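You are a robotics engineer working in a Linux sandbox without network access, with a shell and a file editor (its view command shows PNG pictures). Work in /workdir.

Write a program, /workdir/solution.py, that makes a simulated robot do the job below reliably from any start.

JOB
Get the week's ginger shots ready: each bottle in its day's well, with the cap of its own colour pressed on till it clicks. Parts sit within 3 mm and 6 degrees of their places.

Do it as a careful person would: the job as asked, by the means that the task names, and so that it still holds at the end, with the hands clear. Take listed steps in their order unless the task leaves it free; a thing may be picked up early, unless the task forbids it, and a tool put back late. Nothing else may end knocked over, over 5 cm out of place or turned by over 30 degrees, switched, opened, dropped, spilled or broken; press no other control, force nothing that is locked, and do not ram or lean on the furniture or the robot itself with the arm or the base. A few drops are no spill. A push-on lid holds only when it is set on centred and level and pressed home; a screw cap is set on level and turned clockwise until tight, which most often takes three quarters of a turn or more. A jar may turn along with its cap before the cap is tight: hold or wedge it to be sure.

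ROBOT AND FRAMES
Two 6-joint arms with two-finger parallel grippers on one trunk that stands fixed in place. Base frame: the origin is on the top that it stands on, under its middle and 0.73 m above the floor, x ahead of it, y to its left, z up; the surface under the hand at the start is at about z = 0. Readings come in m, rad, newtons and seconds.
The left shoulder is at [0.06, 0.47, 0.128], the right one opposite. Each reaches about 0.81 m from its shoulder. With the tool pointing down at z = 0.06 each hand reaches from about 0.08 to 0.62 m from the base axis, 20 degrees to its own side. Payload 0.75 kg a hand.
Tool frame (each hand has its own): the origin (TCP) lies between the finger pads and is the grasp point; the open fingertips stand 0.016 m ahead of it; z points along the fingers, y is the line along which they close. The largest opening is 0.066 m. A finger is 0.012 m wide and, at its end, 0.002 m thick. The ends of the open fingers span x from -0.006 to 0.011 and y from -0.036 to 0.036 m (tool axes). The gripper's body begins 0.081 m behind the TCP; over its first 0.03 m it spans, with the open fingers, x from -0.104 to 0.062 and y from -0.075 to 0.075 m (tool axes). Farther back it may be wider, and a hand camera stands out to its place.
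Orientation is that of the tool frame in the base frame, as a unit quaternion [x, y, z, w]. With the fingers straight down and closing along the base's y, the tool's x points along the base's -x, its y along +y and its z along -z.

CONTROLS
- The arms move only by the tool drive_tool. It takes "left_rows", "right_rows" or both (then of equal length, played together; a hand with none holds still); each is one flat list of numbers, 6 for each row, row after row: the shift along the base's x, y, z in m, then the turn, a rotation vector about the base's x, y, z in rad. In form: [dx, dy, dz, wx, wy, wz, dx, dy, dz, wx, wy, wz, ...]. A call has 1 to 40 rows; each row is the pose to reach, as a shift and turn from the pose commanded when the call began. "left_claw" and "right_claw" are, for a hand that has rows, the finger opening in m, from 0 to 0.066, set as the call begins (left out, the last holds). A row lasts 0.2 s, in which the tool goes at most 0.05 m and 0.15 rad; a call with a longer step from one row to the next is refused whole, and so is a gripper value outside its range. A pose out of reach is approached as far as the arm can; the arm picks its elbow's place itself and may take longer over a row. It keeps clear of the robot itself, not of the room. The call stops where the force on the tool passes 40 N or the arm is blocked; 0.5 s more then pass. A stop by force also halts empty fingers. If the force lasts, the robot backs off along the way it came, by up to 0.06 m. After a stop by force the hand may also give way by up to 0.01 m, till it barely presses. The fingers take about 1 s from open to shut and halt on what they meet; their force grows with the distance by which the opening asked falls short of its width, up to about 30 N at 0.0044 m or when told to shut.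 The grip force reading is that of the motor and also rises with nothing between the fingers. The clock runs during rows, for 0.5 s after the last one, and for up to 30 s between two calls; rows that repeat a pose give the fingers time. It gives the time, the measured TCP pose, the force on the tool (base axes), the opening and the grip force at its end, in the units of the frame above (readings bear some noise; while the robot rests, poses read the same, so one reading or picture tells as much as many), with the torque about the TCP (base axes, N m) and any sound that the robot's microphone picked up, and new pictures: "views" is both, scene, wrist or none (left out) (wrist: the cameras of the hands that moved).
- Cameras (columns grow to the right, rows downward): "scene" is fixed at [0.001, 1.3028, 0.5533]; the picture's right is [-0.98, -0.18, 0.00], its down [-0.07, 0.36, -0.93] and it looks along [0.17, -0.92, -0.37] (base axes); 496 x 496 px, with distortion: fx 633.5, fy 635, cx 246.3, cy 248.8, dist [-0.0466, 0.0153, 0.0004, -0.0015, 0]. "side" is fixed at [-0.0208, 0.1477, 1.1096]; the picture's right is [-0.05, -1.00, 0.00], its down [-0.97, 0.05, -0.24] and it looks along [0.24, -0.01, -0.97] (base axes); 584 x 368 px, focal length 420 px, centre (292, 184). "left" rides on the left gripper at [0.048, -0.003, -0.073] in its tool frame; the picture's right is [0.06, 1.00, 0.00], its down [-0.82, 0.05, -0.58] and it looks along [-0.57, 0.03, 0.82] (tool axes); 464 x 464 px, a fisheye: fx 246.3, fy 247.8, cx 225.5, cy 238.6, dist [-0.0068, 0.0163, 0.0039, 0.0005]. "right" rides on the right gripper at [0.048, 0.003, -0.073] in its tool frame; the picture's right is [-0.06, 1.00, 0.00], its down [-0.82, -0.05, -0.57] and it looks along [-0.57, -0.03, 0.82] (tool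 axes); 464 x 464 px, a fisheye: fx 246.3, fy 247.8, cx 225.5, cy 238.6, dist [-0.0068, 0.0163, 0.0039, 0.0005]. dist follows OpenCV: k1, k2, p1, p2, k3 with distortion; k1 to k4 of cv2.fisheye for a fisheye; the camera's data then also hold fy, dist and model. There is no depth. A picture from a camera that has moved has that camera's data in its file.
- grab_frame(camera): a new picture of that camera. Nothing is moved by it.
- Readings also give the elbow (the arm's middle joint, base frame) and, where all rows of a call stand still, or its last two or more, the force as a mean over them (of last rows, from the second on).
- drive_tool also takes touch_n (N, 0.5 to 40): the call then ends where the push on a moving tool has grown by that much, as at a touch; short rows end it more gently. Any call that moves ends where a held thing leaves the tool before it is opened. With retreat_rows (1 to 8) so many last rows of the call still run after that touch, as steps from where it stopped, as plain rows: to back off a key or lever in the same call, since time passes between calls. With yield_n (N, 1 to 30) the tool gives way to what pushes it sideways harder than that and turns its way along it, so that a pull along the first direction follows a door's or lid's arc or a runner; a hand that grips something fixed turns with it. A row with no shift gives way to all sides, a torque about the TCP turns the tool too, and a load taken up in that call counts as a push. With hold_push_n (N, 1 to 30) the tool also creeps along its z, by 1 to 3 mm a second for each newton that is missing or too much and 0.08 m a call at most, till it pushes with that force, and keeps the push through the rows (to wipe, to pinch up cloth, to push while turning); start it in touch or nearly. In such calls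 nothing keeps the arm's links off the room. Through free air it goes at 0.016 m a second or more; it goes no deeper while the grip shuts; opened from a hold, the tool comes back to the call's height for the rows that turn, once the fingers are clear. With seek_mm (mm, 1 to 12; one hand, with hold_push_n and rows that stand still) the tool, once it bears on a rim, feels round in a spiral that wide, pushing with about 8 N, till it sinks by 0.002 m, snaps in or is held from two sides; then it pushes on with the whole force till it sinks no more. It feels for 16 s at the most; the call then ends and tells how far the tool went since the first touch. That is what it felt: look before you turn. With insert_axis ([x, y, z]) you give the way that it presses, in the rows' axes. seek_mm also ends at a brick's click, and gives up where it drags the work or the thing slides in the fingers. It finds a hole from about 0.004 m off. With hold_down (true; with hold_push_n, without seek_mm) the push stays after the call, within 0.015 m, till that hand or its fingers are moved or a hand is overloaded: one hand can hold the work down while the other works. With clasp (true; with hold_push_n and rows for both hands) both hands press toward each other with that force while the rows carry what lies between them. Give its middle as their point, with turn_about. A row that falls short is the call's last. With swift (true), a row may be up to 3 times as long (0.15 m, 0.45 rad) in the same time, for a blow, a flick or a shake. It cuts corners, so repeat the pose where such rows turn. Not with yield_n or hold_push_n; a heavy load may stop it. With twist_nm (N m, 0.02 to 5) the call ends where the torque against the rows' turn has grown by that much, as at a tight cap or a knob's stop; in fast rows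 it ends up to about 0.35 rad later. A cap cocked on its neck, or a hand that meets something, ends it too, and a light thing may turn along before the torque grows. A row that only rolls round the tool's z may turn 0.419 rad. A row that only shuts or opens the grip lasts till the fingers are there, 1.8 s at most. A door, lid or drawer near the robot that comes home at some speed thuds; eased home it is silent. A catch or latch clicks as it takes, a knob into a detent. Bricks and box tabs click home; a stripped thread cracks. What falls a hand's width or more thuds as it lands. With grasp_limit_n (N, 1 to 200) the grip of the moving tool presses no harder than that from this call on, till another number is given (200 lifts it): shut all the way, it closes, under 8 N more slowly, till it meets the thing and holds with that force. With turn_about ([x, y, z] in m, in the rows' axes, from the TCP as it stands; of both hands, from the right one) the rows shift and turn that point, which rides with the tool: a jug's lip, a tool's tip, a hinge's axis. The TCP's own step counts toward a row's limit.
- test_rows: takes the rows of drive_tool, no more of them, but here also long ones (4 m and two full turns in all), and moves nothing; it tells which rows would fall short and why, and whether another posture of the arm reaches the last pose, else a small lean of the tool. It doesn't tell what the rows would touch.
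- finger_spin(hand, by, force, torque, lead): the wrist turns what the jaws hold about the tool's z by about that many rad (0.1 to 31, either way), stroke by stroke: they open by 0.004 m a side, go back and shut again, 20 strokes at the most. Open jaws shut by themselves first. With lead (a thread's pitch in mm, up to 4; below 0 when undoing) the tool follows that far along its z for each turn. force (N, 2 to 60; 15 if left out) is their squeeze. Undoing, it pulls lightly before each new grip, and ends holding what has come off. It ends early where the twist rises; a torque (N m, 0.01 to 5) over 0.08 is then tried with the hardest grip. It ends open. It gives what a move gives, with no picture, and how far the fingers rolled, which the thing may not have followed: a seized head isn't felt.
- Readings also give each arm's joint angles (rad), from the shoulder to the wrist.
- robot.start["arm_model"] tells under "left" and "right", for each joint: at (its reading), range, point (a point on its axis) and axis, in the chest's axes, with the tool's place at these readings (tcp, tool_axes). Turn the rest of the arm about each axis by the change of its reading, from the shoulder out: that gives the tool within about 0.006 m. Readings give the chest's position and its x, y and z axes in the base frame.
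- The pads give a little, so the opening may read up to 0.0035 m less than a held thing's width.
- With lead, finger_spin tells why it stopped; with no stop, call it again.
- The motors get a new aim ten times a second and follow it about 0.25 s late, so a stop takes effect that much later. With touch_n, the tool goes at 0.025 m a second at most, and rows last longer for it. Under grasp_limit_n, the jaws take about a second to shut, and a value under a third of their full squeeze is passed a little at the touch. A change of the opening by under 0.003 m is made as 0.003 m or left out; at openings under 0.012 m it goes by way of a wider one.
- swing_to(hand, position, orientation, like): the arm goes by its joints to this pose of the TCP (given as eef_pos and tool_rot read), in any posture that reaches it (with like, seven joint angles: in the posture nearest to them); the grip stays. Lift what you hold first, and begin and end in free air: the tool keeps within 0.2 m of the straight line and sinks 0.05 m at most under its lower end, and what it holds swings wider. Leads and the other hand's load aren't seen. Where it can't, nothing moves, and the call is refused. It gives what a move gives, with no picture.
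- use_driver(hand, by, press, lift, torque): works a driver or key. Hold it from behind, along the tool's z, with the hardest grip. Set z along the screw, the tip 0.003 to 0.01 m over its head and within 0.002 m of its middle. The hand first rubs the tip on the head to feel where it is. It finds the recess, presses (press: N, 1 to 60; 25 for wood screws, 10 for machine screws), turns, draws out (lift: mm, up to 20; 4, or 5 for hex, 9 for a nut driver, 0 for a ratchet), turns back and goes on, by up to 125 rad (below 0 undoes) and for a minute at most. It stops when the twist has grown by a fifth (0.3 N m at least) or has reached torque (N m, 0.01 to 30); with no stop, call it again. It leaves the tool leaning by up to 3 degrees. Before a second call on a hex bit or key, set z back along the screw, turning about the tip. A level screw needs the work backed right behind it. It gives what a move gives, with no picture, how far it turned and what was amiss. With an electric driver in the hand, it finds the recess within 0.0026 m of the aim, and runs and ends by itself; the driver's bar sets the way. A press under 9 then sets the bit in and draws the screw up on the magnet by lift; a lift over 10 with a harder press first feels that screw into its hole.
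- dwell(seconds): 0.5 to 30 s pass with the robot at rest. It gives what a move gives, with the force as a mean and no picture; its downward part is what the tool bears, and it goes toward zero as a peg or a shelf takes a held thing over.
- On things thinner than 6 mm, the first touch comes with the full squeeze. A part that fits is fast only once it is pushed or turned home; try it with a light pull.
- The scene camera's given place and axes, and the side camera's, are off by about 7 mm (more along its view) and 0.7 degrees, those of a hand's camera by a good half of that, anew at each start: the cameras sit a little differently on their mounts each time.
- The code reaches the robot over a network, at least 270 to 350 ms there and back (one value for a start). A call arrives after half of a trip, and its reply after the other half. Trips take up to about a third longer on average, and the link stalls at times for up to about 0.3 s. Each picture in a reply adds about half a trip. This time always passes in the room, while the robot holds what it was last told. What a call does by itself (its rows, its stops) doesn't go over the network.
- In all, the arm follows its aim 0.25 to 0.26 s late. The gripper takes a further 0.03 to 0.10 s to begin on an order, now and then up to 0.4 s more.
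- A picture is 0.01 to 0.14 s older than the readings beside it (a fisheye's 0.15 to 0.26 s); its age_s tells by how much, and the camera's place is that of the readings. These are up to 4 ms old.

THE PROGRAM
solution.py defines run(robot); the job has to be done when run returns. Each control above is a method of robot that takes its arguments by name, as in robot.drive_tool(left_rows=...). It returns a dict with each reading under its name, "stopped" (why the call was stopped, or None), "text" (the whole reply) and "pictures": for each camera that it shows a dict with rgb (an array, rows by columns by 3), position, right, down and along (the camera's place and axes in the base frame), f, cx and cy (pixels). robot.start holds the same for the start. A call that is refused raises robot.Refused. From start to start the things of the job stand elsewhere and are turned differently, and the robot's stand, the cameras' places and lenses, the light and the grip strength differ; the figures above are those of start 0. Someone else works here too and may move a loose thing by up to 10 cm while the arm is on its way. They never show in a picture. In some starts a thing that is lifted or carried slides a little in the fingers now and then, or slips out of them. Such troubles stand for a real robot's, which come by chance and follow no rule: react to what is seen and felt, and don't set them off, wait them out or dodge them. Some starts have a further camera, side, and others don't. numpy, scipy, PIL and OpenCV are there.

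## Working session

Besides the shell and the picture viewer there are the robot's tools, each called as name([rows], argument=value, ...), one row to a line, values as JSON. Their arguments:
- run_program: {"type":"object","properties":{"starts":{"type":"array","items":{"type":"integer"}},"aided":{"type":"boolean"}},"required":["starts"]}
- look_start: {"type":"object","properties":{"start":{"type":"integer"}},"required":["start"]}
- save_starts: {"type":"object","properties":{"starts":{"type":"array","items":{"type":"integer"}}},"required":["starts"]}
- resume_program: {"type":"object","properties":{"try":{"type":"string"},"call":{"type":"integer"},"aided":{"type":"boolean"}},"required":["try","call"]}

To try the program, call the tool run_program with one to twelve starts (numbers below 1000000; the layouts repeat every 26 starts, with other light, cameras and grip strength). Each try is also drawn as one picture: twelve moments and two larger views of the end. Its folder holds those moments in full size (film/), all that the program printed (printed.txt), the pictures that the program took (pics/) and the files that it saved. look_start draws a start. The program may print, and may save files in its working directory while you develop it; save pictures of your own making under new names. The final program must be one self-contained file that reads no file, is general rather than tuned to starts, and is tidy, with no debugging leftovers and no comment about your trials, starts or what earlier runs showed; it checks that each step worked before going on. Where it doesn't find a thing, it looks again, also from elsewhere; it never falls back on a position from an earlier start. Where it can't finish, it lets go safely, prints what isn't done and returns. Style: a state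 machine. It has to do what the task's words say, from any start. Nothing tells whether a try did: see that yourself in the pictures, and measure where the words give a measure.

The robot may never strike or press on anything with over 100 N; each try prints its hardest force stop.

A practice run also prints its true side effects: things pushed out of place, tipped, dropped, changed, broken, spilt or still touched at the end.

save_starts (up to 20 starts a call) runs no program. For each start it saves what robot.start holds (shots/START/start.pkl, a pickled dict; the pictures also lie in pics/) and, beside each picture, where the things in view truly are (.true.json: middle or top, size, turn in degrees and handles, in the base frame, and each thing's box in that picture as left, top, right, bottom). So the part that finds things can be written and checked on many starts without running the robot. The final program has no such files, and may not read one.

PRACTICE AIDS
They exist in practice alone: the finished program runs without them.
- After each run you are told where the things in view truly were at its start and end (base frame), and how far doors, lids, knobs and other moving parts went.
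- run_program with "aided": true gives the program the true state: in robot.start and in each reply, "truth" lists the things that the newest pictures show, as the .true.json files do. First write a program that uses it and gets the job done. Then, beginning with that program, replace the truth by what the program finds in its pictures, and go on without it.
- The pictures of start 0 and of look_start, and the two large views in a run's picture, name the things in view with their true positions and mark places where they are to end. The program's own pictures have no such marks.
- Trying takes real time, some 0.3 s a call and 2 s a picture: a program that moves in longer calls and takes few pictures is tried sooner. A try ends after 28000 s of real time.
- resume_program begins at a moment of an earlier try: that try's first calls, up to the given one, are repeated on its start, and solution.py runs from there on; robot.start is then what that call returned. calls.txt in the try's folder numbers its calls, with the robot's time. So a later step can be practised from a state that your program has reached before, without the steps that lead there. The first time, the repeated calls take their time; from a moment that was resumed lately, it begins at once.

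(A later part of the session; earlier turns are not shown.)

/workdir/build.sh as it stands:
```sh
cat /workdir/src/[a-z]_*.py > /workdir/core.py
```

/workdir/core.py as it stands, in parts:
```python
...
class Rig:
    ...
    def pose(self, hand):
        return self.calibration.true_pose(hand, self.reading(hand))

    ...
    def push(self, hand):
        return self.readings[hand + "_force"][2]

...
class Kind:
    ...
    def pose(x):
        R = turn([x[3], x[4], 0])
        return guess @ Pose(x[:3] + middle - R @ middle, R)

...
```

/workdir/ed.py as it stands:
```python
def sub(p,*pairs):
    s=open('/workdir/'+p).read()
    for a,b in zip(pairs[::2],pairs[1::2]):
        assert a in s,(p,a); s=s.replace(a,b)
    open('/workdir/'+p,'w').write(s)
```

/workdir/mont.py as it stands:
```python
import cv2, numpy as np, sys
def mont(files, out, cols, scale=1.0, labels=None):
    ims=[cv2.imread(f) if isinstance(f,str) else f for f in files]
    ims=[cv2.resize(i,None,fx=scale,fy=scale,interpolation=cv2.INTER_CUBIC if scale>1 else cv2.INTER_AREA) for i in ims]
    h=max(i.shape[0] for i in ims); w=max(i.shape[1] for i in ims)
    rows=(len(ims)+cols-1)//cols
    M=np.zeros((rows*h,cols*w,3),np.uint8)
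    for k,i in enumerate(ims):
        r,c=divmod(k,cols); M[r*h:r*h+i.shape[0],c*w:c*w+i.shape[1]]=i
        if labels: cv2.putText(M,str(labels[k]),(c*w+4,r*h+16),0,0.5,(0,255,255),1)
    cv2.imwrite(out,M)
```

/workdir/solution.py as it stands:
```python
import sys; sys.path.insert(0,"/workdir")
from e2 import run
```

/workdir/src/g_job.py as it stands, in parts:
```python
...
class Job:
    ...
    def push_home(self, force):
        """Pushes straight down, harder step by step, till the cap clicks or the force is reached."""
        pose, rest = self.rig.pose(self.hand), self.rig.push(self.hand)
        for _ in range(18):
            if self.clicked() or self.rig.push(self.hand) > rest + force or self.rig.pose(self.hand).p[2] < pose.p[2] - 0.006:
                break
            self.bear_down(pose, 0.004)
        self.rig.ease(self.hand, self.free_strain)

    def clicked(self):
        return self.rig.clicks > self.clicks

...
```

```bash
cd /workdir && cat > /tmp/p4.py <<'EOF'
from ed import sub
sub('src/g_job.py',
'''            if self.clicked() or self.rig.push(self.hand) > rest + force or self.rig.pose(self.hand).p[2] < pose.p[2] - 0.006:
                break
''','''            spent = self.rig.push(self.hand) > rest + force or self.rig.readings["stopped"]
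            if self.clicked() or spent or self.rig.pose(self.hand).p[2] < pose.p[2] - 0.006:
                break
''')
EOF
PYTHONPATH=. python /tmp/p4.py; sh build.sh; printf 'import sys; sys.path.insert(0,"/workdir")\nfrom dev import run\n' > solution.py; cat > ok.py <<'EOF'
"""Per-run summary from the log: release offsets and fits."""
import sys,glob,re,numpy as np
for f in sorted(glob.glob(f'runs/{sys.argv[1]}*/log.txt')):
    st=None; F={}; Y=[]
    for l in open(f):
        if l.startswith('>>'): st=l.split()[1]
        m=re.match(r'   fit (\w+) ([\d.]+) d .* tool \[(.*)\]',l)
        if m:
            F.setdefault((st[:3],m[1][0]),[]).append(float(m[2]))
            if st=='RELEASE': Y.append(abs(float(m[3].split()[1])))
    print(f.split('/')[1],' '.join(f'{k[0]}.{k[1]}:{min(v):.2f}' for k,v in F.items() if min(v)<0.6),'relY',max(Y,default=0))
EOF
```

```text
(no output)
```

run_program(starts=[105,106,107,108,109,110,111,112,113,114], aided=true)

```text
start 105: the program ran to its end; ended at 1150 s after 659 calls; force stops 0; side effects: none; picture: runs/022_start105/film.png
truly, at the start (base frame, m): marble shot stand middle [0.254, -0.044, 0.018], turned 90.0 degrees; red shot bottle middle [0.263, 0.264, 0.041], turned -26.0 degrees; orange shot bottle middle [0.234, 0.197, 0.041], turned -40.0 degrees; white shot bottle middle [0.121, 0.166, 0.041], turned -34.0 degrees; green shot bottle middle [0.139, 0.018, 0.041], turned -56.0 degrees; blue shot bottle middle [0.111, 0.083, 0.041], turned -64.0 degrees; purple shot bottle middle [0.301, 0.335, 0.041], turned -37.0 degrees; black shot bottle middle [0.121, 0.315, 0.041], turned 63.0 degrees; red bottle cap middle [0.147, -0.09, 0.009], turned -128.0 degrees; orange bottle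 cap middle [0.208, -0.342, 0.009], turned -42.0 degrees; white bottle cap middle [0.357, -0.32, 0.009], turned -123.0 degrees; green bottle cap middle [0.068, -0.048, 0.009], turned -176.0 degrees; blue bottle cap middle [0.102, -0.151, 0.009], turned -25.0 degrees; purple bottle cap middle [0.054, 0.077, 0.009], turned 58.0 degrees; black bottle cap middle [0.381, -0.171, 0.009], turned -100.0 degrees; leaflet middle [0.505, 0.127, 0.133], turned -102.0 degrees
truly, at the end (base frame, m): marble shot stand middle [0.254, -0.044, 0.018], turned 90.0 degrees; red shot bottle middle [0.242, -0.187, 0.053], turned -117.0 degrees; orange shot bottle middle [0.243, -0.139, 0.053], turned -160.0 degrees; white shot bottle middle [0.242, -0.091, 0.053], turned 0.0 degrees; green shot bottle middle [0.243, -0.043, 0.053], turned -70.0 degrees; blue shot bottle middle [0.244, 0.005, 0.053], turned -50.0 degrees; purple shot bottle middle [0.244, 0.052, 0.053], turned -104.0 degrees; black shot bottle middle [0.245, 0.101, 0.053], turned 38.0 degrees; red bottle cap middle [0.242, -0.187, 0.089], turned 168.0 degrees; orange bottle cap middle [0.243, -0.139, 0.089], turned -8.0 degrees; white bottle cap middle [0.242, -0.091, 0.089], turned -75.0 degrees; green bottle cap middle [0.243, -0.043, 0.089], turned 131.0 degrees; blue bottle cap middle [0.244, 0.005, 0.089], turned -39.0 degrees; purple bottle cap middle [0.244, 0.052, 0.089], turned -42.0 degrees; black bottle cap middle [0.245, 0.101, 0.089], turned -57.0 degrees; lid middle [0.54, -0.53, 0.107], turned -78.0 degrees
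clicks 7 | 278 check>TAMP c5 ; 292 tamp>CHECK c5 ; 651 CLINGS

start 106: the program ran to its end; ended at 1331 s after 790 calls; force stops 1, the hardest at 48 N; side effects: none; picture: runs/022_start106/film.png
truly, at the start (base frame, m): marble shot stand middle [0.269, 0.058, 0.018], turned -89.0 degrees; red shot bottle middle [0.048, 0.336, 0.041], turned -17.0 degrees; orange shot bottle middle [0.405, 0.507, 0.041], turned -57.0 degrees; white shot bottle middle [0.147, 0.336, 0.041], turned 59.0 degrees; green shot bottle middle [0.306, 0.375, 0.041], turned -87.0 degrees; blue shot bottle middle [0.347, 0.278, 0.041], turned 95.0 degrees; purple shot bottle middle [0.37, -0.018, 0.041], turned -117.0 degrees; black shot bottle middle [0.096, 0.066, 0.041], turned -144.0 degrees; red bottle cap middle [0.221, -0.478, 0.009], turned 21.0 degrees; orange bottle cap middle [0.366, -0.209, 0.009], turned -9.0 degrees; white bottle cap middle [0.17, -0.039, 0.009], turned 146.0 degrees; green bottle cap middle [0.475, -0.36, 0.009], turned 150.0 degrees; blue bottle cap middle [0.131, -0.249, 0.009], turned 157.0 degrees; purple bottle cap middle [0.172, -0.135, 0.009], turned -104.0 degrees; black bottle cap middle [0.343, -0.327, 0.009], turned 162.0 degrees; leaflet middle [0.576, -0.024, 0.133], turned -95.0 degrees
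truly, at the end (base frame, m): marble shot stand middle [0.269, 0.058, 0.018], turned -89.0 degrees; red shot bottle middle [0.279, 0.201, 0.053], turned -1.0 degrees; orange shot bottle middle [0.28, 0.154, 0.053], turned -118.0 degrees; white shot bottle middle [0.28, 0.106, 0.053], turned 58.0 degrees; green shot bottle middle [0.28, 0.059, 0.053], turned -128.0 degrees; blue shot bottle middle [0.282, 0.01, 0.053], turned -158.0 degrees; purple shot bottle middle [0.282, -0.038, 0.053], turned 100.0 degrees; black shot bottle middle [0.283, -0.085, 0.053], turned -155.0 degrees; red bottle cap middle [0.123, -0.027, 0.014], turned 112.0 degrees; orange bottle cap middle [0.28, 0.154, 0.089], turned 17.0 degrees; white bottle cap middle [0.28, 0.106, 0.089], turned -105.0 degrees; green bottle cap middle [0.28, 0.059, 0.089], turned -143.0 degrees; blue bottle cap middle [0.282, 0.01, 0.089], turned 152.0 degrees; purple bottle cap middle [0.282, -0.038, 0.089], turned -79.0 degrees; black bottle cap middle [0.283, -0.085, 0.089], turned -165.0 degrees; lid middle [0.64, -0.53, 0.107], turned -78.0 degrees
Not done: the red cap for MON.
clicks 6 | 62 approach>LOOK_AROUND b0 ; 81 grasp>CHOOSE b0 ; 420 lower>RETRY b5 ; 580 (left hand): the force on the tool passed its limit at 48 N (the readings thud, thud ; 592 check>SEARCH c0 ; 732 grasp>CHOOSE c0 ; 741 grasp>CHOOSE c0 ; 749 grasp>CHOOSE c0 ; 756 grasp>CHOOSE c0 ; 763 grasp>CHOOSE c0 ; 777 grasp>CHOOSE c0 ; 789 grasp>CHOOSE c0

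start 107: the program ran to its end; ended at 1722 s after 939 calls; force stops 0; side effects: none; picture: runs/022_start107/film.png
truly, at the start (base frame, m): marble shot stand middle [0.105, -0.178, 0.018], turned 176.0 degrees; red shot bottle middle [0.1, 0.298, 0.041], turned 48.0 degrees; orange shot bottle middle [0.238, 0.167, 0.041], turned 40.0 degrees; white shot bottle middle [0.235, 0.256, 0.041], turned -75.0 degrees; green shot bottle middle [0.076, 0.109, 0.041], turned 124.0 degrees; blue shot bottle middle [0.179, 0.34, 0.041], turned 8.0 degrees; purple shot bottle middle [0.219, -0.046, 0.041], turned -63.0 degrees; black shot bottle middle [0.004, 0.135, 0.041], turned -86.0 degrees; red bottle cap middle [-0.055, -0.286, 0.009], turned 54.0 degrees; orange bottle cap middle [0.094, -0.298, 0.009], turned 33.0 degrees; white bottle cap middle [0.321, -0.264, 0.009], turned 25.0 degrees; green bottle cap middle [0.039, -0.074, 0.009], turned 154.0 degrees; blue bottle cap middle [0.181, 0.149, 0.009], turned 104.0 degrees; purple bottle cap middle [0.288, -0.347, 0.009], turned 38.0 degrees; black bottle cap middle [0.232, -0.291, 0.009], turned -128.0 degrees; leaflet middle [0.459, 0.022, 0.133], turned -94.0 degrees
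truly, at the end (base frame, m): marble shot stand middle [0.105, -0.178, 0.018], turned 176.0 degrees; red shot bottle middle [0.249, -0.199, 0.053], turned 1.0 degrees; orange shot bottle middle [0.2, -0.195, 0.053], turned 71.0 degrees; white shot bottle middle [0.153, -0.192, 0.053], turned 109.0 degrees; green shot bottle middle [0.105, -0.19, 0.053], turned -31.0 degrees; blue shot bottle middle [0.056, -0.185, 0.053], turned 158.0 degrees; purple shot bottle middle [0.277, -0.033, 0.017], turned -80.0 degrees; black shot bottle middle [0.004, 0.135, 0.041], turned -86.0 degrees; red bottle cap middle [0.249, -0.199, 0.089], turned 94.0 degrees; orange bottle cap middle [0.2, -0.195, 0.089], turned 17.0 degrees; white bottle cap middle [0.153, -0.192, 0.089], turned -170.0 degrees; green bottle cap middle [0.105, -0.19, 0.089], turned 157.0 degrees; blue bottle cap middle [0.056, -0.185, 0.089], turned -146.0 degrees; purple bottle cap middle [0.288, -0.347, 0.009], turned 38.0 degrees; black bottle cap middle [0.232, -0.291, 0.009], turned -128.0 degrees; lid middle [0.49, -0.53, 0.107], turned -78.0 degrees
Not done: the purple bottle for SAT.
Not done: the black bottle for SUN.
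Not done: the purple cap for SAT.
Not done: the black cap for SUN.
clicks 5 | 72 (right hand): the held thing left the tool; the commanded pose is now the  ; 72 grasp>DROPPED b5 ; 81 choose>SEARCH b5 ; 283 lower>RETRY b3 ; 434 lower>RETRY c2 ; 522 approach>CHOOSE c4 ; 685 lower>RETRY c0 ; 709 approach>LOOK_AROUND b6 ; 714 approach>LOOK_AROUND b6 ; 719 approach>LOOK_AROUND b6 ; 724 approach>LOOK_AROUND b6 ; 729 approach>LOOK_AROUND b6 ; 734 approach>LOOK_AROUND b6 ; 739 approach>LOOK_AROUND b6 ; 744 approach>LOOK_AROUND b6 ; 749 approach>LOOK_AROUND b6 ; 754 approach>LOOK_AROUND b6 ; 757 choose>SEARCH b6 ; 789 choose>SEARCH b6 ; 819 choose>SEARCH b6 ; 849 choose>SEARCH b6 ; 879 choose>SEARCH b6 ; 909 choose>SEARCH b6

start 108: the program ran to its end; ended at 1448 s after 884 calls; force stops 0; side effects: none; picture: runs/022_start108/film.png
truly, at the start (base frame, m): marble shot stand middle [0.244, -0.169, 0.018], turned -7.0 degrees; red shot bottle middle [0.397, 0.3, 0.041], turned 161.0 degrees; orange shot bottle middle [0.409, 0.077, 0.041], turned -166.0 degrees; white shot bottle middle [0.29, 0.01, 0.041], turned -72.0 degrees; green shot bottle middle [0.085, 0.326, 0.041], turned -26.0 degrees; blue shot bottle middle [0.103, 0.248, 0.041], turned -145.0 degrees; purple shot bottle middle [0.285, 0.279, 0.041], turned -115.0 degrees; black shot bottle middle [0.266, 0.215, 0.041], turned -110.0 degrees; red bottle cap middle [0.126, -0.35, 0.009], turned 143.0 degrees; orange bottle cap middle [0.414, -0.395, 0.009], turned 107.0 degrees; white bottle cap middle [0.254, -0.317, 0.009], turned -140.0 degrees; green bottle cap middle [0.326, -0.336, 0.009], turned -66.0 degrees; blue bottle cap middle [0.231, -0.059, 0.009], turned 6.0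 degrees; purple bottle cap middle [0.409, -0.298, 0.009], turned -73.0 degrees; black bottle cap middle [0.231, -0.402, 0.009], turned -72.0 degrees; leaflet middle [0.61, -0.056, 0.133], turned -77.0 degrees
truly, at the end (base frame, m): marble shot stand middle [0.244, -0.169, 0.018], turned -7.0 degrees; red shot bottle middle [0.102, -0.14, 0.053], turned 178.0 degrees; orange shot bottle middle [0.15, -0.147, 0.053], turned 97.0 degrees; white shot bottle middle [0.198, -0.152, 0.053], turned -69.0 degrees; green shot bottle middle [0.246, -0.158, 0.053], turned -32.0 degrees; blue shot bottle middle [0.293, -0.164, 0.053], turned -131.0 degrees; purple shot bottle middle [0.342, -0.17, 0.053], turned -131.0 degrees; black shot bottle middle [0.389, -0.176, 0.053], turned -89.0 degrees; red bottle cap middle [0.126, -0.35, 0.009], turned 143.0 degrees; orange bottle cap middle [0.15, -0.147, 0.089], turned 108.0 degrees; white bottle cap middle [0.198, -0.152, 0.089], turned -113.0 degrees; green bottle cap middle [0.246, -0.158, 0.089], turned -77.0 degrees; blue bottle cap middle [0.293, -0.164, 0.089], turned -8.0 degrees; purple bottle cap middle [0.342, -0.17, 0.089], turned -98.0 degrees; black bottle cap middle [0.389, -0.176, 0.089], turned -51.0 degrees
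Not done: the red cap for MON.
clicks 6 | 211 grasp>CHOOSE c0 ; 224 grasp>CHOOSE c0 ; 237 grasp>CHOOSE c0 ; 253 grasp>CHOOSE c0 ; 266 grasp>CHOOSE c0 ; 284 grasp>CHOOSE c0 ; 298 grasp>CHOOSE c0 ; 304 grasp>CHOOSE c0 ; 322 grasp>CHOOSE c0 ; 333 grasp>CHOOSE c0 ; 512 approach>CHOOSE c6 ; 628 approach>CHOOSE c5

start 109: the program did not end by itself; ended at 141 s after 60 calls; force stops 0; side effects: none; picture: runs/022_start109/film.png
truly, at the start (base frame, m): marble shot stand middle [0.226, 0.105, 0.018], turned -1.0 degrees; red shot bottle middle [0.232, 0.533, 0.041], turned -111.0 degrees; orange shot bottle middle [0.266, 0.202, 0.041], turned -158.0 degrees; white shot bottle middle [0.308, 0.328, 0.041], turned -94.0 degrees; green shot bottle middle [0.166, 0.349, 0.041], turned -179.0 degrees; blue shot bottle middle [0.158, 0.261, 0.041], turned 22.0 degrees; purple shot bottle middle [0.347, 0.262, 0.041], turned 20.0 degrees; black shot bottle middle [0.183, 0.423, 0.041], turned -179.0 degrees; red bottle cap middle [0.084, -0.23, 0.009], turned 49.0 degrees; orange bottle cap middle [0.145, -0.165, 0.009], turned -16.0 degrees; white bottle cap middle [0.2, 0.02, 0.009], turned -92.0 degrees; green bottle cap middle [0.305, -0.096, 0.009], turned -150.0 degrees; blue bottle cap middle [0.333, -0.375, 0.009], turned 20.0 degrees; purple bottle cap middle [0.431, -0.234, 0.009], turned -107.0 degrees; black bottle cap middle [0.248, 0.009, 0.009], turned -77.0 degrees; lid middle [0.59, -0.48, 0.107], turned -78.0 degrees
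truly, at the end (base frame, m): marble shot stand middle [0.226, 0.105, 0.018], turned -1.0 degrees; red shot bottle middle [0.232, 0.533, 0.041], turned -111.0 degrees; orange shot bottle middle [0.266, 0.202, 0.041], turned -158.0 degrees; white shot bottle middle [0.308, 0.328, 0.041], turned -94.0 degrees; green shot bottle middle [0.166, 0.349, 0.041], turned -179.0 degrees; blue shot bottle middle [0.158, 0.261, 0.041], turned 22.0 degrees; purple shot bottle middle [0.347, 0.262, 0.041], turned 20.0 degrees; black shot bottle middle [0.183, 0.423, 0.041], turned -179.0 degrees; red bottle cap middle [0.084, -0.23, 0.009], turned 49.0 degrees; orange bottle cap middle [0.145, -0.165, 0.009], turned -16.0 degrees; white bottle cap middle [0.2, 0.02, 0.009], turned -92.0 degrees; green bottle cap middle [0.305, -0.096, 0.009], turned -150.0 degrees; blue bottle cap middle [0.333, -0.375, 0.009], turned 20.0 degrees; purple bottle cap middle [0.431, -0.234, 0.009], turned -107.0 degrees; black bottle cap middle [0.248, 0.009, 0.009], turned -77.0 degrees; lid middle [0.59, -0.48, 0.107], turned -78.0 degrees

start 110: the program ran to its end; ended at 1178 s after 675 calls; force stops 0; side effects: none; picture: runs/022_start110/film.png
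truly, at the start (base frame, m): marble shot stand middle [0.186, -0.077, 0.018], turned -62.0 degrees; red shot bottle middle [0.374, 0.177, 0.041], turned 7.0 degrees; orange shot bottle middle [0.252, 0.453, 0.041], turned 35.0 degrees; white shot bottle middle [0.513, 0.321, 0.041], turned 176.0 degrees; green shot bottle middle [0.247, 0.198, 0.041], turned -90.0 degrees; blue shot bottle middle [0.432, 0.269, 0.041], turned 71.0 degrees; purple shot bottle middle [0.054, 0.182, 0.041], turned 128.0 degrees; black shot bottle middle [0.456, 0.368, 0.041], turned 49.0 degrees; red bottle cap middle [0.531, -0.279, 0.009], turned 112.0 degrees; orange bottle cap middle [0.319, -0.51, 0.009], turned 56.0 degrees; white bottle cap middle [0.501, -0.349, 0.009], turned 146.0 degrees; green bottle cap middle [0.342, 0.019, 0.009], turned 7.0 degrees; blue bottle cap middle [0.032, -0.177, 0.009], turned 141.0 degrees; purple bottle cap middle [0.352, -0.364, 0.009], turned 160.0 degrees; black bottle cap middle [0.372, -0.098, 0.009], turned -152.0 degrees; leaflet middle [0.601, 0.052, 0.133], turned -81.0 degrees
truly, at the end (base frame, m): marble shot stand middle [0.186, -0.076, 0.018], turned -62.0 degrees; red shot bottle middle [0.129, 0.056, 0.053], turned -30.0 degrees; orange shot bottle middle [0.151, 0.013, 0.053], turned -39.0 degrees; white shot bottle middle [0.174, -0.028, 0.053], turned 40.0 degrees; green shot bottle middle [0.196, -0.072, 0.053], turned -111.0 degrees; blue shot bottle middle [0.219, -0.114, 0.053], turned 77.0 degrees; purple shot bottle middle [0.24, -0.156, 0.053], turned 65.0 degrees; black shot bottle middle [0.263, -0.198, 0.053], turned -2.0 degrees; red bottle cap middle [0.129, 0.056, 0.089], turned 172.0 degrees; orange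 bottle cap middle [0.151, 0.013, 0.089], turned 156.0 degrees; white bottle cap middle [0.174, -0.028, 0.089], turned -125.0 degrees; green bottle cap middle [0.196, -0.072, 0.089], turned -12.0 degrees; blue bottle cap middle [0.219, -0.114, 0.089], turned 142.0 degrees; purple bottle cap middle [0.24, -0.156, 0.089], turned 156.0 degrees; black bottle cap middle [0.263, -0.198, 0.089], turned 119.0 degrees; lid middle [0.64, -0.58, 0.107], turned -78.0 degrees
clicks 7 | 452 lower>RETRY c5 ; 655 lower>RETRY c6

start 111: the program ran to its end; ended at 1090 s after 639 calls; force stops 0; side effects: none; picture: runs/022_start111/film.png
truly, at the start (base frame, m): marble shot stand middle [0.266, -0.046, 0.018], turned -87.0 degrees; red shot bottle middle [0.431, 0.135, 0.041], turned 103.0 degrees; orange shot bottle middle [0.284, 0.197, 0.041], turned -104.0 degrees; white shot bottle middle [0.441, 0.195, 0.041], turned 151.0 degrees; green shot bottle middle [0.07, 0.064, 0.041], turned -11.0 degrees; blue shot bottle middle [0.281, 0.255, 0.041], turned 174.0 degrees; purple shot bottle middle [0.09, 0.264, 0.041], turned -77.0 degrees; black shot bottle middle [0.423, -0.028, 0.041], turned 175.0 degrees; red bottle cap middle [0.416, -0.313, 0.009], turned -135.0 degrees; orange bottle cap middle [0.333, -0.315, 0.009], turned 59.0 degrees; white bottle cap middle [0.406, -0.197, 0.009], turned -178.0 degrees; green bottle cap middle [0.377, 0.019, 0.009], turned -1.0 degrees; blue bottle cap middle [0.181, -0.147, 0.009], turned 69.0 degrees; purple bottle cap middle [0.422, -0.126, 0.009], turned 10.0 degrees; black bottle cap middle [0.051, -0.338, 0.009], turned -84.0 degrees; leaflet middle [0.589, -0.085, 0.133], turned -97.0 degrees
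truly, at the end (base frame, m): marble shot stand middle [0.266, -0.046, 0.018], turned -87.0 degrees; red shot bottle middle [0.27, 0.097, 0.053], turned 160.0 degrees; orange shot bottle middle [0.272, 0.05, 0.053], turned -102.0 degrees; white shot bottle middle [0.274, 0.003, 0.053], turned -117.0 degrees; green shot bottle middle [0.276, -0.046, 0.053], turned 24.0 degrees; blue shot bottle middle [0.28, -0.093, 0.053], turned -156.0 degrees; purple shot bottle middle [0.282, -0.141, 0.053], turned -10.0 degrees; black shot bottle middle [0.282, -0.189, 0.053], turned 177.0 degrees; red bottle cap middle [0.27, 0.097, 0.089], turned -74.0 degrees; orange bottle cap middle [0.272, 0.05, 0.089], turned 98.0 degrees; white bottle cap middle [0.274, 0.003, 0.089], turned 135.0 degrees; green bottle cap middle [0.276, -0.046, 0.089], turned -18.0 degrees; blue bottle cap middle [0.28, -0.093, 0.089], turned -35.0 degrees; purple bottle cap middle [0.282, -0.141, 0.089], turned -65.0 degrees; black bottle cap middle [0.282, -0.189, 0.089], turned 113.0 degrees; lid middle [0.64, -0.58, 0.107], turned -78.0 degrees
clicks 7 | 305 approach>CHOOSE c3 ; 542 check>TAMP c4 ; 560 tamp>CHECK c4 ; 617 lower>RETRY c6

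start 112: the program ran to its end; ended at 1401 s after 809 calls; force stops 0; side effects: none; picture: runs/022_start112/film.png
truly, at the start (base frame, m): marble shot stand middle [0.261, -0.056, 0.018], turned -123.0 degrees; red shot bottle middle [0.151, -0.335, 0.041], turned -30.0 degrees; orange shot bottle middle [0.335, -0.306, 0.041], turned 155.0 degrees; white shot bottle middle [0.084, 0.023, 0.041], turned 81.0 degrees; green shot bottle middle [0.02, -0.131, 0.041], turned -74.0 degrees; blue shot bottle middle [0.021, -0.242, 0.041], turned 134.0 degrees; purple shot bottle middle [0.166, -0.265, 0.041], turned 105.0 degrees; black shot bottle middle [0.253, -0.339, 0.041], turned 24.0 degrees; red bottle cap middle [0.131, 0.214, 0.009], turned -81.0 degrees; orange bottle cap middle [0.239, 0.42, 0.009], turned 51.0 degrees; white bottle cap middle [0.21, 0.152, 0.009], turned -51.0 degrees; green bottle cap middle [0.114, 0.348, 0.009], turned 0.0 degrees; blue bottle cap middle [0.015, 0.095, 0.009], turned 108.0 degrees; purple bottle cap middle [0.059, 0.275, 0.009], turned 20.0 degrees; black bottle cap middle [0.128, 0.304, 0.009], turned 180.0 degrees
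truly, at the end (base frame, m): marble shot stand middle [0.261, -0.056, 0.018], turned -123.0 degrees; red shot bottle middle [0.139, -0.275, 0.017], turned 9.0 degrees; orange shot bottle middle [0.323, 0.017, 0.053], turned -173.0 degrees; white shot bottle middle [0.298, -0.022, 0.053], turned 75.0 degrees; green shot bottle middle [0.271, -0.062, 0.053], turned -78.0 degrees; blue shot bottle middle [0.245, -0.103, 0.053], turned 99.0 degrees; purple shot bottle middle [0.218, -0.142, 0.053], turned 107.0 degrees; black shot bottle middle [0.192, -0.183, 0.053], turned 56.0 degrees; red bottle cap middle [0.131, 0.214, 0.009], turned -81.0 degrees; orange bottle cap middle [0.323, 0.017, 0.089], turned 96.0 degrees; white bottle cap middle [0.298, -0.022, 0.089], turned -80.0 degrees; green bottle cap middle [0.271, -0.062, 0.089], turned 146.0 degrees; blue bottle cap middle [0.245, -0.103, 0.089], turned 72.0 degrees; purple bottle cap middle [0.218, -0.142, 0.089], turned 75.0 degrees; black bottle cap middle [0.192, -0.183, 0.089], turned -180.0 degrees
Not done: the red bottle for MON.
Not done: the red cap for MON.
clicks 6 | 440 grasp>CHOOSE c5 ; 442 approach>CHOOSE c5 ; 588 (right hand): the held thing left the tool; the commanded pose is now the  ; 588 grasp>DROPPED b0 ; 598 choose>SEARCH b0 ; 629 choose>SEARCH b0 ; 659 choose>SEARCH b0 ; 689 choose>SEARCH b0 ; 719 choose>SEARCH b0 ; 749 choose>SEARCH b0 ; 779 choose>SEARCH b0

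start 113: the program ran to its end; ended at 1201 s after 708 calls; force stops 0; side effects: none; picture: runs/022_start113/film.png
truly, at the start (base frame, m): marble shot stand middle [0.267, -0.05, 0.018], turned -90.0 degrees; red shot bottle middle [0.357, 0.11, 0.041], turned 8.0 degrees; orange shot bottle middle [0.357, 0.199, 0.041], turned 150.0 degrees; white shot bottle middle [0.158, 0.228, 0.041], turned 52.0 degrees; green shot bottle middle [0.165, 0.377, 0.041], turned -144.0 degrees; blue shot bottle middle [0.435, 0.09, 0.041], turned -73.0 degrees; purple shot bottle middle [0.232, 0.36, 0.041], turned 138.0 degrees; black shot bottle middle [0.419, 0.004, 0.041], turned 95.0 degrees; red bottle cap middle [0.176, -0.024, 0.009], turned -87.0 degrees; orange bottle cap middle [0.105, -0.083, 0.009], turned 99.0 degrees; white bottle cap middle [0.237, -0.375, 0.009], turned 49.0 degrees; green bottle cap middle [0.376, -0.128, 0.009], turned 74.0 degrees; blue bottle cap middle [0.311, -0.368, 0.009], turned 39.0 degrees; purple bottle cap middle [0.32, -0.524, 0.009], turned -52.0 degrees; black bottle cap middle [0.359, -0.275, 0.009], turned -108.0 degrees; leaflet middle [0.611, 0.063, 0.133], turned -99.0 degrees
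truly, at the end (base frame, m): marble shot stand middle [0.267, -0.05, 0.018], turned -90.0 degrees; red shot bottle middle [0.278, 0.095, 0.053], turned -1.0 degrees; orange shot bottle middle [0.278, 0.045, 0.053], turned 85.0 degrees; white shot bottle middle [0.279, -0.002, 0.053], turned 55.0 degrees; green shot bottle middle [0.278, -0.051, 0.053], turned -139.0 degrees; blue shot bottle middle [0.278, -0.097, 0.053], turned -118.0 degrees; purple shot bottle middle [0.278, -0.146, 0.053], turned -172.0 degrees; black shot bottle middle [0.279, -0.194, 0.053], turned 92.0 degrees; red bottle cap middle [0.278, 0.095, 0.089], turned -147.0 degrees; orange bottle cap middle [0.278, 0.045, 0.089], turned 92.0 degrees; white bottle cap middle [0.279, -0.002, 0.089], turned 92.0 degrees; green bottle cap middle [0.278, -0.051, 0.089], turned 106.0 degrees; blue bottle cap middle [0.278, -0.097, 0.089], turned 77.0 degrees; purple bottle cap middle [0.278, -0.146, 0.089], turned 37.0 degrees; black bottle cap middle [0.279, -0.194, 0.089], turned -75.0 degrees; lid middle [0.64, -0.58, 0.107], turned -78.0 degrees
clicks 7 | 117 lower>RETRY b1

start 114: the program ran to its end; ended at 1039 s after 605 calls; force stops 0; side effects: none; picture: runs/022_start114/film.png
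truly, at the start (base frame, m): marble shot stand middle [0.169, 0.082, 0.018], turned 86.0 degrees; red shot bottle middle [0.27, 0.415, 0.041], turned 43.0 degrees; orange shot bottle middle [0.267, 0.168, 0.041], turned -92.0 degrees; white shot bottle middle [0.353, 0.226, 0.041], turned 138.0 degrees; green shot bottle middle [0.45, 0.328, 0.041], turned 39.0 degrees; blue shot bottle middle [0.217, 0.321, 0.041], turned -94.0 degrees; purple shot bottle middle [0.029, 0.264, 0.041], turned -96.0 degrees; black shot bottle middle [0.43, 0.041, 0.041], turned 98.0 degrees; red bottle cap middle [0.353, -0.31, 0.009], turned 58.0 degrees; orange bottle cap middle [0.376, -0.15, 0.009], turned -173.0 degrees; white bottle cap middle [0.3, 0.09, 0.009], turned 146.0 degrees; green bottle cap middle [0.283, -0.175, 0.009], turned -61.0 degrees; blue bottle cap middle [0.269, -0.009, 0.009], turned -16.0 degrees; purple bottle cap middle [0.3, -0.278, 0.009], turned 33.0 degrees; black bottle cap middle [0.328, 0.009, 0.009], turned 53.0 degrees; leaflet middle [0.613, -0.007, 0.133], turned -77.0 degrees
truly, at the end (base frame, m): marble shot stand middle [0.169, 0.082, 0.018], turned 86.0 degrees; red shot bottle middle [0.149, -0.06, 0.053], turned -23.0 degrees; orange shot bottle middle [0.152, -0.013, 0.053], turned -115.0 degrees; white shot bottle middle [0.155, 0.034, 0.053], turned 101.0 degrees; green shot bottle middle [0.159, 0.083, 0.053], turned -15.0 degrees; blue shot bottle middle [0.161, 0.131, 0.053], turned -125.0 degrees; purple shot bottle middle [0.164, 0.179, 0.053], turned -68.0 degrees; black shot bottle middle [0.167, 0.226, 0.053], turned 82.0 degrees; red bottle cap middle [0.149, -0.06, 0.089], turned 122.0 degrees; orange bottle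 cap middle [0.152, -0.013, 0.089], turned -139.0 degrees; white bottle cap middle [0.155, 0.034, 0.089], turned 131.0 degrees; green bottle cap middle [0.159, 0.083, 0.089], turned -35.0 degrees; blue bottle cap middle [0.161, 0.131, 0.089], turned -70.0 degrees; purple bottle cap middle [0.164, 0.179, 0.089], turned -57.0 degrees; black bottle cap middle [0.167, 0.226, 0.089], turned 48.0 degrees; lid middle [0.64, -0.48, 0.107], turned -78.0 degrees
clicks 7 | 469 grasp>CHOOSE c5 ; 471 approach>CHOOSE c5
```

```bash
cd /workdir; python ok.py 022; cat seg.sh; echo 109; tail -5 runs/022_start109/log.txt | cut -c1-170; cat runs/022_start109/printed.txt; echo 107; sh seg.sh 022_start107 62 81 | cut -c1-230; echo 112;  sh seg.sh 022_start112 584 590 | cut -c1-230
```

```text
022_start105  relY 6.1
022_start106 REL.b:0.57 GRA.c:0.41 CAR.c:0.33 ALI.c:0.46 REL.c:0.44 relY 2.3
022_start107  relY 1.4
022_start108  relY 1.7
022_start109  relY 0
022_start110 REL.b:0.59 relY 1.4
022_start111 REL.b:0.54 relY 2.5
022_start112 GRA.c:0.33 relY 1.7
022_start113 REL.b:0.58 relY 1.8
022_start114 GRA.c:0.43 relY 1.2
# usage: seg.sh rundir from to
awk -v a=$2 -v b=$3 '/^  [0-9]+ /{n=$1} n>=a&&n<=b' runs/$1/log.txt | sed -E 's/ +/ /g; s/\[ /[/g; s/ stand (True|False)/ \1/; s/cpu [0-9.]+//' | cut -c1-${4:-135}
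109
  56 r n1 tip [192.1   8.2 194.5] F [4 9 2] op 66   PIC
  57 r n16 tip [186.4 -26.6 163.8] F [ 3 11  3] op 66   
  58 r n1 tip [186.4 -26.7 163.8] F [ 3 10  2] op 66   PIC
  59 r n20 tip [ 230.3 -358.2  251.9] F [4 3 3] op 66   
  60 r n11 tip [ 260.2 -518.5  285.2] F [-4  1 -5] op 66   
107
 62 r n1 tip [205.5 -88. 131.1] F [-2 -7 0] op 66 PIC
<< GRASP  ([0.219, -0.046, 0.041], 0)
>> GRASP 62 bottle purple
 63 r n3 tip [216.9 -56.8 133.6] F [-3 -7 -3] op 60 
 64 r n3 tip [218.6 -48.7 110.3] F [1 0 2] op 60 
 65 r n2 tip [218.3 -50.8 93.7] F [0 2 2] op 60 
 66 r n2 tip [217.2 -51.4 91.9] F [1 2 2] op 60 
 67 r n1 tip [217.1 -51.6 91.8] F [0 0 2] op 60 PIC
 fit bottle 0.81 d [1.4 0.9 4.1] [-0.1 -0.2] at [217.1 -49.4 4.1] tool [0.3 0.7 103.9] True
 68 r n3 tip [217.2 -49. 54.9] F [0 1 3] op 60 
 69 r n2 tip [216.7 -50.1 42.4] F [0 -1 0] op 60 
 70 r n2 tip [217.2 -49.5 41.6] F [1 2 2] op 60 
 71 r n3 tip [216.9 -50. 41.5] F [-2 -3 3] op 32 
 72 r n8 foot [218.2 -46. 118.5] F [0 0 0] op 0 tilt [0. 0.7] stopped in row 7 (right hand): the held thing left the tool; the commande
<< DROPPED  ([0.277, -0.033, 0.017], 90)
>> DROPPED 72 bottle purple
 73 r n3 foot [217.7 -45.9 118.5] F [0 0 1] op 49 tilt [0.2 0.6] 
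 74 r n3 tip [218.2 -46.4 156. ] F [0 0 1] op 66 
<< LOOK_AROUND  ([0.277, -0.033, 0.017], 90)
>> LOOK_AROUND 74 bottle purple
 75 r n5 tip [186.6 -131.7 199.8] F [1 6 3] op 66 
 76 r n1 tip [186.6 -131.8 199.7] F [2 6 2] op 66 PIC
 77 r n14 tip [303. -78.1 204.6] F [-8 -8 -5] op 66 
 78 r n1 tip [303.1 -78.1 204.6] F [-6 -8 -4] op 66 PIC
 79 r n20 tip [173.8 -30.4 204.6] F [-1 -6 -2] op 66 
 80 r n7 tip [133.4 -15.3 204. ] F [-1 -11 -4] op 66 
 81 r n1 tip [133.2 -15.2 204.3] F [-1 -10 -4] op 66 PIC
<< CHOOSE  ([0.277, -0.033, 0.017], 90)
>> CHOOSE 81 
 leg right 69 0 False 1.0
<< SEARCH  ([0.277, -0.033, 0.017], 90)
>> SEARCH 81 bottle purple
112
 584 r n1 tip [149.1 -335.3 92.6] F [2 3 1] op 60 PIC
 fit bottle 0.75 d [2.4 -0.5 5.6] [-0.3 -0.4] at [151.6 -333.1 5.6] tool [-0.5 -0.7 103.2] False
 585 r n3 tip [152.7 -334.5 55.8] F [-1 2 2] op 60 
 586 r n2 tip [151. -333.3 45.8] F [2 0 4] op 60 
 587 r n3 tip [150.5 -333.4 45.4] F [1 0 7] op 31 
 588 r n8 foot [147.5 -333.3 90.1] F [0 -1 0] op 0 tilt [0.3 -0. ] stopped in row 6 (right hand): the held thing left the tool; the com
<< DROPPED  ([0.139, -0.275, 0.017], 90)
>> DROPPED 588 bottle red
 589 r n3 foot [147.1 -333.4 90.1] F [1 -1 0] op 49 tilt [0.3 0.1] 
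 590 r n2 tip [145.9 -336. 140.2] F [0 -1 -4] op 49 
```

```bash
cd /workdir; dmesg 2>/dev/null | tail -3; free -m | head -2; echo 106; sh seg.sh 022_start106 556 585 | cut -c1-120; echo 108; sh seg.sh 022_start108 198 212 | cut -c1-120;  python lg.py runs/022_start106 558 563 565 570 584 731 2>&1 | tail -3; cat lg.py
```

```text
               total        used        free      shared  buff/cache   available
Mem:            3984         352        3235          13         629        3632
106
 556 l n1 tip [130.9 -29.7 27.8] F [0 5 0] op 50 PIC
 fit cap 0.91 d [0.4 0.5 -1. ] [0. -0.] at [131.9 -30.1 -1. ] tool [2.5 0.5 45. ] False
 557 l n2 tip [132.9 -31.5 16. ] F [0 -1 2] op 50 
 558 l n2 tip [132.9 -28. 3.6] F [-1 2 2] op 50 
 559 l n2 tip [132.5 -29.6 2.9] F [1 1 2] op 50 
 560 l n3 tip [132.5 -29.2 2.8] F [-1 5 2] op 26 
 561 l n8 foot [130.7 -34.4 128.2] F [0 0 -4] op 26 tilt [0.3 -0.4] 
 562 l n1 foot [130.8 -34.5 128.6] F [0 0 -4] op 26 tilt [0.3 -0.4] PIC
 fit cap 0.87 d [-0.5 -0. -0.1] [0. -0.1] at [130.4 -33.6 128.1] tool [3.4 -0. 20.1] True
<< CARRY  ([0.129, -0.033, 0.139], 1)
>> CARRY 562 cap red
 563 l n13 foot [291.1 184.9 205.7] F [4 -6 2] op 26 tilt [0.6 2.7] 
 564 l n1 foot [290.9 185.1 205.6] F [5 -6 2] op 26 tilt [0.7 2.6] PIC
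 fit cap 0.89 d [-0.1 -0.2 0.1] [0. -0.2] at [291.2 185.6 206.1] tool [3.5 -0.3 20. ] True
 fit mouth 0.62 d [0.2 -0.9 0. ] [-0.1 -0. ] at [281.2 201.2 12. ] tool [28.4 4. 213.3] True
<< ALIGN  ([0.29, 0.186, 0.215], 3)
>> ALIGN 564 cap red
 565 l n6 foot [282.2 203.7 117.6] F [1 0 2] op 26 tilt [-0.1 0.4] 
 566 l n2 foot [279.1 200.8 100.8] F [2 0 3] op 26 tilt [-0.2 0.5] 
 567 l n2 foot [280. 201.9 100. ] F [0 2 1] op 26 tilt [-0.4 -0.1] 
 568 l n2 foot [279.3 201.6 98.6] F [0 2 2] op 26 tilt [-0.2 -0.2] 
 569 l n2 foot [280.7 200.1 98.6] F [0 2 0] op 26 tilt [-0.6 0.1] 
 570 l n1 foot [280.7 200.1 98.6] F [0 1 1] op 26 tilt [-0.6 0.1] PIC
 fit cap 0.84 d [-0.2 0.3 -0. ] [0. 0.2] at [281.2 200.3 98.7] tool [3.6 0. 20. ] True
 571 l n2 foot [280.9 200.6 97.2] F [-2 1 1] op 26 tilt [-0.1 -0. ] 
<< LOWER  ([0.279, 0.201, 0.106], 0)
>> LOWER 571 cap red
 572 l n3 foot [281.1 199.8 92.5] F [0 -2 3] op 26 tilt [0.1 0.3] 
 573 l n3 foot [282.8 200. 89.6] F [0 0 11] op 26 tilt [-0.5 0.6] 
 574 l n3 foot [282.5 199.9 85.9] F [0 1 15] op 26 tilt [-0.6 0.5] 
<< PRESS  ([0.28, 0.2, 0.096], 19)
>> PRESS 574 cap red
 575 l n2 foot [282.7 199. 85.8] F [0 2 22] op 26 tilt [-0.7 0.7] 
 576 l n2 foot [283.7 198.1 85.6] F [-1 3 27] op 26 tilt [-1. 1.] 
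 577 l n2 foot [283.7 198.1 85. ] F [-2 4 29] op 26 tilt [-1.1 1.1] 
 578 l n2 foot [283.5 198.2 84.9] F [-1 2 33] op 26 tilt [-1.1 1.1] 
 579 l n2 foot [281.7 199.9 73.8] F [2 -3 20] op 26 tilt [0.1 -0.1] 
 580 l n7 foot [282. 199.5 75.2] F [-3 2 8] op 19 tilt [-0.6 0.1] stopped in row 3 (left hand): the force on the tool pa
<< RELEASE  ([0.464, -0.171, 0.027], 130)
>> RELEASE 580 cap red
 581 l n3 foot [281.9 199.6 75.5] F [0 0 0] op 43 tilt [-0.6 0.1] 
 582 l n1 foot [281.9 199.6 75.5] F [-1 -1 0] op 43 tilt [-0.6 0.1] PIC
 fit cap 0.46 d [1. 0. -1.] [2.1 0.1] at [282.6 198.6 74.4] tool [2.6 0. 21. ] True
 583 l n5 tip [282.3 198.2 139.8] F [0 0 -3] op 43 
 584 l n3 tip [283. 197.9 141.6] F [2 -2 -2] op 66 
<< CHECK  ([0.191, -0.475, 0.014], 90)
>> CHECK 584 cap red
 585 l n1 tip [283.1 197.8 141.8] F [1 -3 -2] op 66 PIC
108
 198 r n6 tip [103.2 -137.6 135.9] F [0 -1 -4] op 49 
 199 r n2 tip [103.3 -137.2 145.4] F [0 -1 -3] op 49 
 200 r n3 tip [103.1 -137. 147.7] F [1 0 -3] op 66 
<< CHECK  ([0.102, -0.14, 0.053], 0)
>> CHECK 200 bottle red
 201 r n1 tip [103.1 -136.9 147.9] F [0 0 -4] op 66 PIC
 fit mouth 0.86 d [-0.7 0.9 0.2] [0. 0.] at [103.6 -137. 12.2] tool [0.8 -1. 152.3] True
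<< CHOOSE  ([0.102, -0.14, 0.053], 0)
>> CHOOSE 201 
 leg right 31 0 False 0.0
<< APPROACH  ([0.126, -0.35, 0.009], 0)
>> APPROACH 201 cap red
 202 r n9 tip [105.4 -357.6 136.5] F [0 3 2] op 66 
 203 r n1 tip [105.4 -357.7 136.3] F [1 4 2] op 66 PIC
<< GRASP  ([0.126, -0.35, 0.009], 0)
>> GRASP 203 cap red
 204 r n2 tip [124. -351.5 133.6] F [-3 -3 -3] op 50 
 205 r n6 tip [130.4 -347.4 60.4] F [-1 2 4] op 50 
 206 r n3 tip [130.3 -347.6 60.2] F [-2 1 2] op 50 
 207 r n2 tip [129.8 -347.5 59.4] F [-1 0 1] op 50 
 208 r n2 tip [129.7 -347.6 59.3] F [-1 -1 1] op 50 
 209 r n1 tip [129.7 -347.7 59.2] F [0 0 1] op 50 PIC
 fit cap 0.96 d [-1.1 0.1 -1.4] [-0.2 -0. ] at [128.1 -347.9 -1.4] tool [4.6 0.2 76.6] True
 210 r n4 tip [129.6 -347.9 59.1] F [0 -1 1] op 50 
 211 r n5 tip [128.6 -350. 134.8] F [-1 1 -4] op 50 
<< CHOOSE  ([0.126, -0.35, 0.009], 0)
>> CHOOSE 211 
 leg right 31 0 False 0.0
<< APPROACH  ([0.126, -0.35, 0.009], 0)
>> APPROACH 211 cap red
 212 r n2 tip [112.6 -359.3 135.7] F [2 2 2] op 66 
    i=s.N[n]; _,h,part,r,x,ld=s.L[i]; s.rig.calibration.x=s.L[min(i+1,len(s.L)-1)][4].copy(); s.rig.readings=r
      ~~~^^^
KeyError: 558
import pickle,sys,glob
from core import *
from mont import mont
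np.set_printoptions(precision=2,suppress=True,linewidth=170)
class Fake:
    def __init__(s,st): s.start=st
class Log:
    def __init__(s,d):
        s.st,s.L,s.table,s.walls,s.bare=pickle.load(open(d+'/log.pkl','rb')); s.rig=Rig(Fake(s.st)); s.room=Room(s.rig); s.eyes=Eyes(s.rig,s.room); s.eyes.table=s.table
        s.N={e[0]:i for i,e in enumerate(s.L)}
    def view(s,n):
        i=s.N[n]; _,h,part,r,x,ld=s.L[i]; s.rig.calibration.x=s.L[min(i+1,len(s.L)-1)][4].copy(); s.rig.readings=r
        v=s.eyes.coloured(s.eyes.masked(Shot(h,r)),h); v.tool=v.pose@v.mount.inverse(); v.load=ld; v.part=part; v.T={t['name']:t for t in r.get('truth') or []}; v.hand=h; return v
COLS=np.array([(.85,.14,.08),(1,.5,0),(1,1,1),(.1,.6,.1),(.1,.4,.8),(.5,.1,.7),(.1,.1,.1),(1,.9,0),(.4,.55,.55)])
def pim(v): return np.uint8(np.clip(v.paints@COLS+(1-v.paints.sum(2))[...,None]*[1,0,1],0,1)*255*(.6+.4*v.mask[...,None]))[...,::-1].copy()
def draw(v,edges,pose,k=3,w=60,hh=85):
    im=cv2.resize(np.uint8(np.clip(v.balanced[...,::-1]*230,0,255)),None,fx=k,fy=k,interpolation=cv2.INTER_CUBIC)
    px=v.project(pose(edges(pose.inverse()(v.pose.p))[:,:3]))
    for p in px: cv2.circle(im,(int(p[0]*k+k/2),int(p[1]*k+k/2)),1,(255,255,0),-1)
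    u,y=((px.max(0)+px.min(0))/2).astype(int); return im[max(y-hh,0)*k:(y+hh)*k,max(u-w,0)*k:(u+w)*k]
if __name__=='__main__':
    g=Log(sys.argv[1]); ns=[int(a) for a in sys.argv[2:] if a.isdigit()]; V=[g.view(n) for n in ns]
    ims=[v.rgb[:370,:,::-1].copy() for v in V]
    if 'p' in sys.argv: ims+=[pim(v)[:370] for v in V]
    mont(ims,'v/a.png',min(4,len(ns)),.9,ns*2)
```

```bash
cd /workdir; sh seg.sh 022_start106 536 556 | cut -c1-100; cat > solution.py <<'EOF'
def run(robot):
    s=robot.start
    print([k for k in s if not k.startswith(('left','right'))]); t=s['text']; print(t[:t.find('clock')], '...', t[t.find('chest axes'):][:900])
    r=robot.test_rows(right_rows=[0,0,-0.01,0,0,0, 0,0,-0.03,0,0,0,0,0,-0.055,0,0,0])
    print({k:v for k,v in r.items() if k!='pictures'})
EOF
```

```text
 536 r n2 foot [129.1 -33. 4.2] F [0 -3 1] op 26 tilt [-0.2 0.7] 
 537 r n2 foot [130.1 -30.7 4. ] F [0 -4 2] op 26 tilt [-0.4 0.2] 
<< LOWER  ([0.129, -0.033, 0.013], 1)
>> LOWER 537 cap red
 538 r n2 foot [129.9 -28.3 1.3] F [0 -2 2] op 26 tilt [0. -0.4] 
 539 r n2 foot [130.7 -28.4 0.2] F [-2 -3 5] op 26 tilt [-0.1 -0.5] 
 540 r n2 foot [130.7 -28.4 0.2] F [-2 -4 6] op 26 tilt [-0.1 -0.5] 
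 541 r n2 foot [130.8 -28.2 0.2] F [-2 -3 4] op 26 tilt [-0.1 -0.5] 
<< RELEASE  ([0.129, -0.03, 0.009], 0)
>> RELEASE 541 cap red
 542 r n3 foot [131.9 -27.9 -0.1] F [-2 -4 2] op 44 tilt [-0.3 -0.5] 
 543 r n1 foot [131.9 -27.8 -0.1] F [0 -4 1] op 44 tilt [-0.3 -0.5] PIC
 fit cap 0.71 d [-0.1 1. 0.5] [0.7 -0.2] at [130.9 -27.8 0.4] tool [3. 1.2 22.3] False
 544 r n8 tip [129.5 -27.3 135.1] F [0 2 -3] op 44 
 545 r n2 tip [129.7 -27.2 144.5] F [-2 0 -4] op 44 
 546 r n3 tip [129.7 -27.1 146. ] F [0 4 -2] op 66 
<< CHOOSE  ([0.129, -0.03, 0.009], 0)
>> CHOOSE 546 
 547 r n17 tip [258.6 -517.6 289. ] F [-3 2 -5] op 66 
 leg left -67 0 False 0.0
<< APPROACH  ([0.129, -0.03, 0.009], 0)
>> APPROACH 547 cap red
 548 l n17 tip [111.5 28.2 204.9] F [1 7 -3] op 66 
 549 l n1 tip [111.5 28. 205. ] F [0 7 -2] op 66 PIC
<< GRASP  ([0.129, -0.03, 0.009], 0)
>> GRASP 549 cap red
 550 l n3 tip [130.9 -23.2 208.4] F [-3 12 -5] op 50 
 551 l n10 tip [132.7 -27.8 47. ] F [2 -1 4] op 50 
 552 l n2 tip [129.6 -28.9 27.6] F [0 9 0] op 50 
 553 l n2 tip [130.9 -32.2 27.2] F [-1 0 2] op 50 
 554 l n2 tip [130.8 -28.4 27.5] F [-1 6 0] op 50 
 555 l n2 tip [130.9 -29.5 27.8] F [0 5 1] op 50 
 556 l n1 tip [130.9 -29.7 27.8] F [0 5 0] op 50 PIC
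 fit cap 0.91 d [0.4 0.5 -1. ] [0. -0.] at [131.9 -30.1 -1. ] tool [2.5 0.5 45. ] False
```

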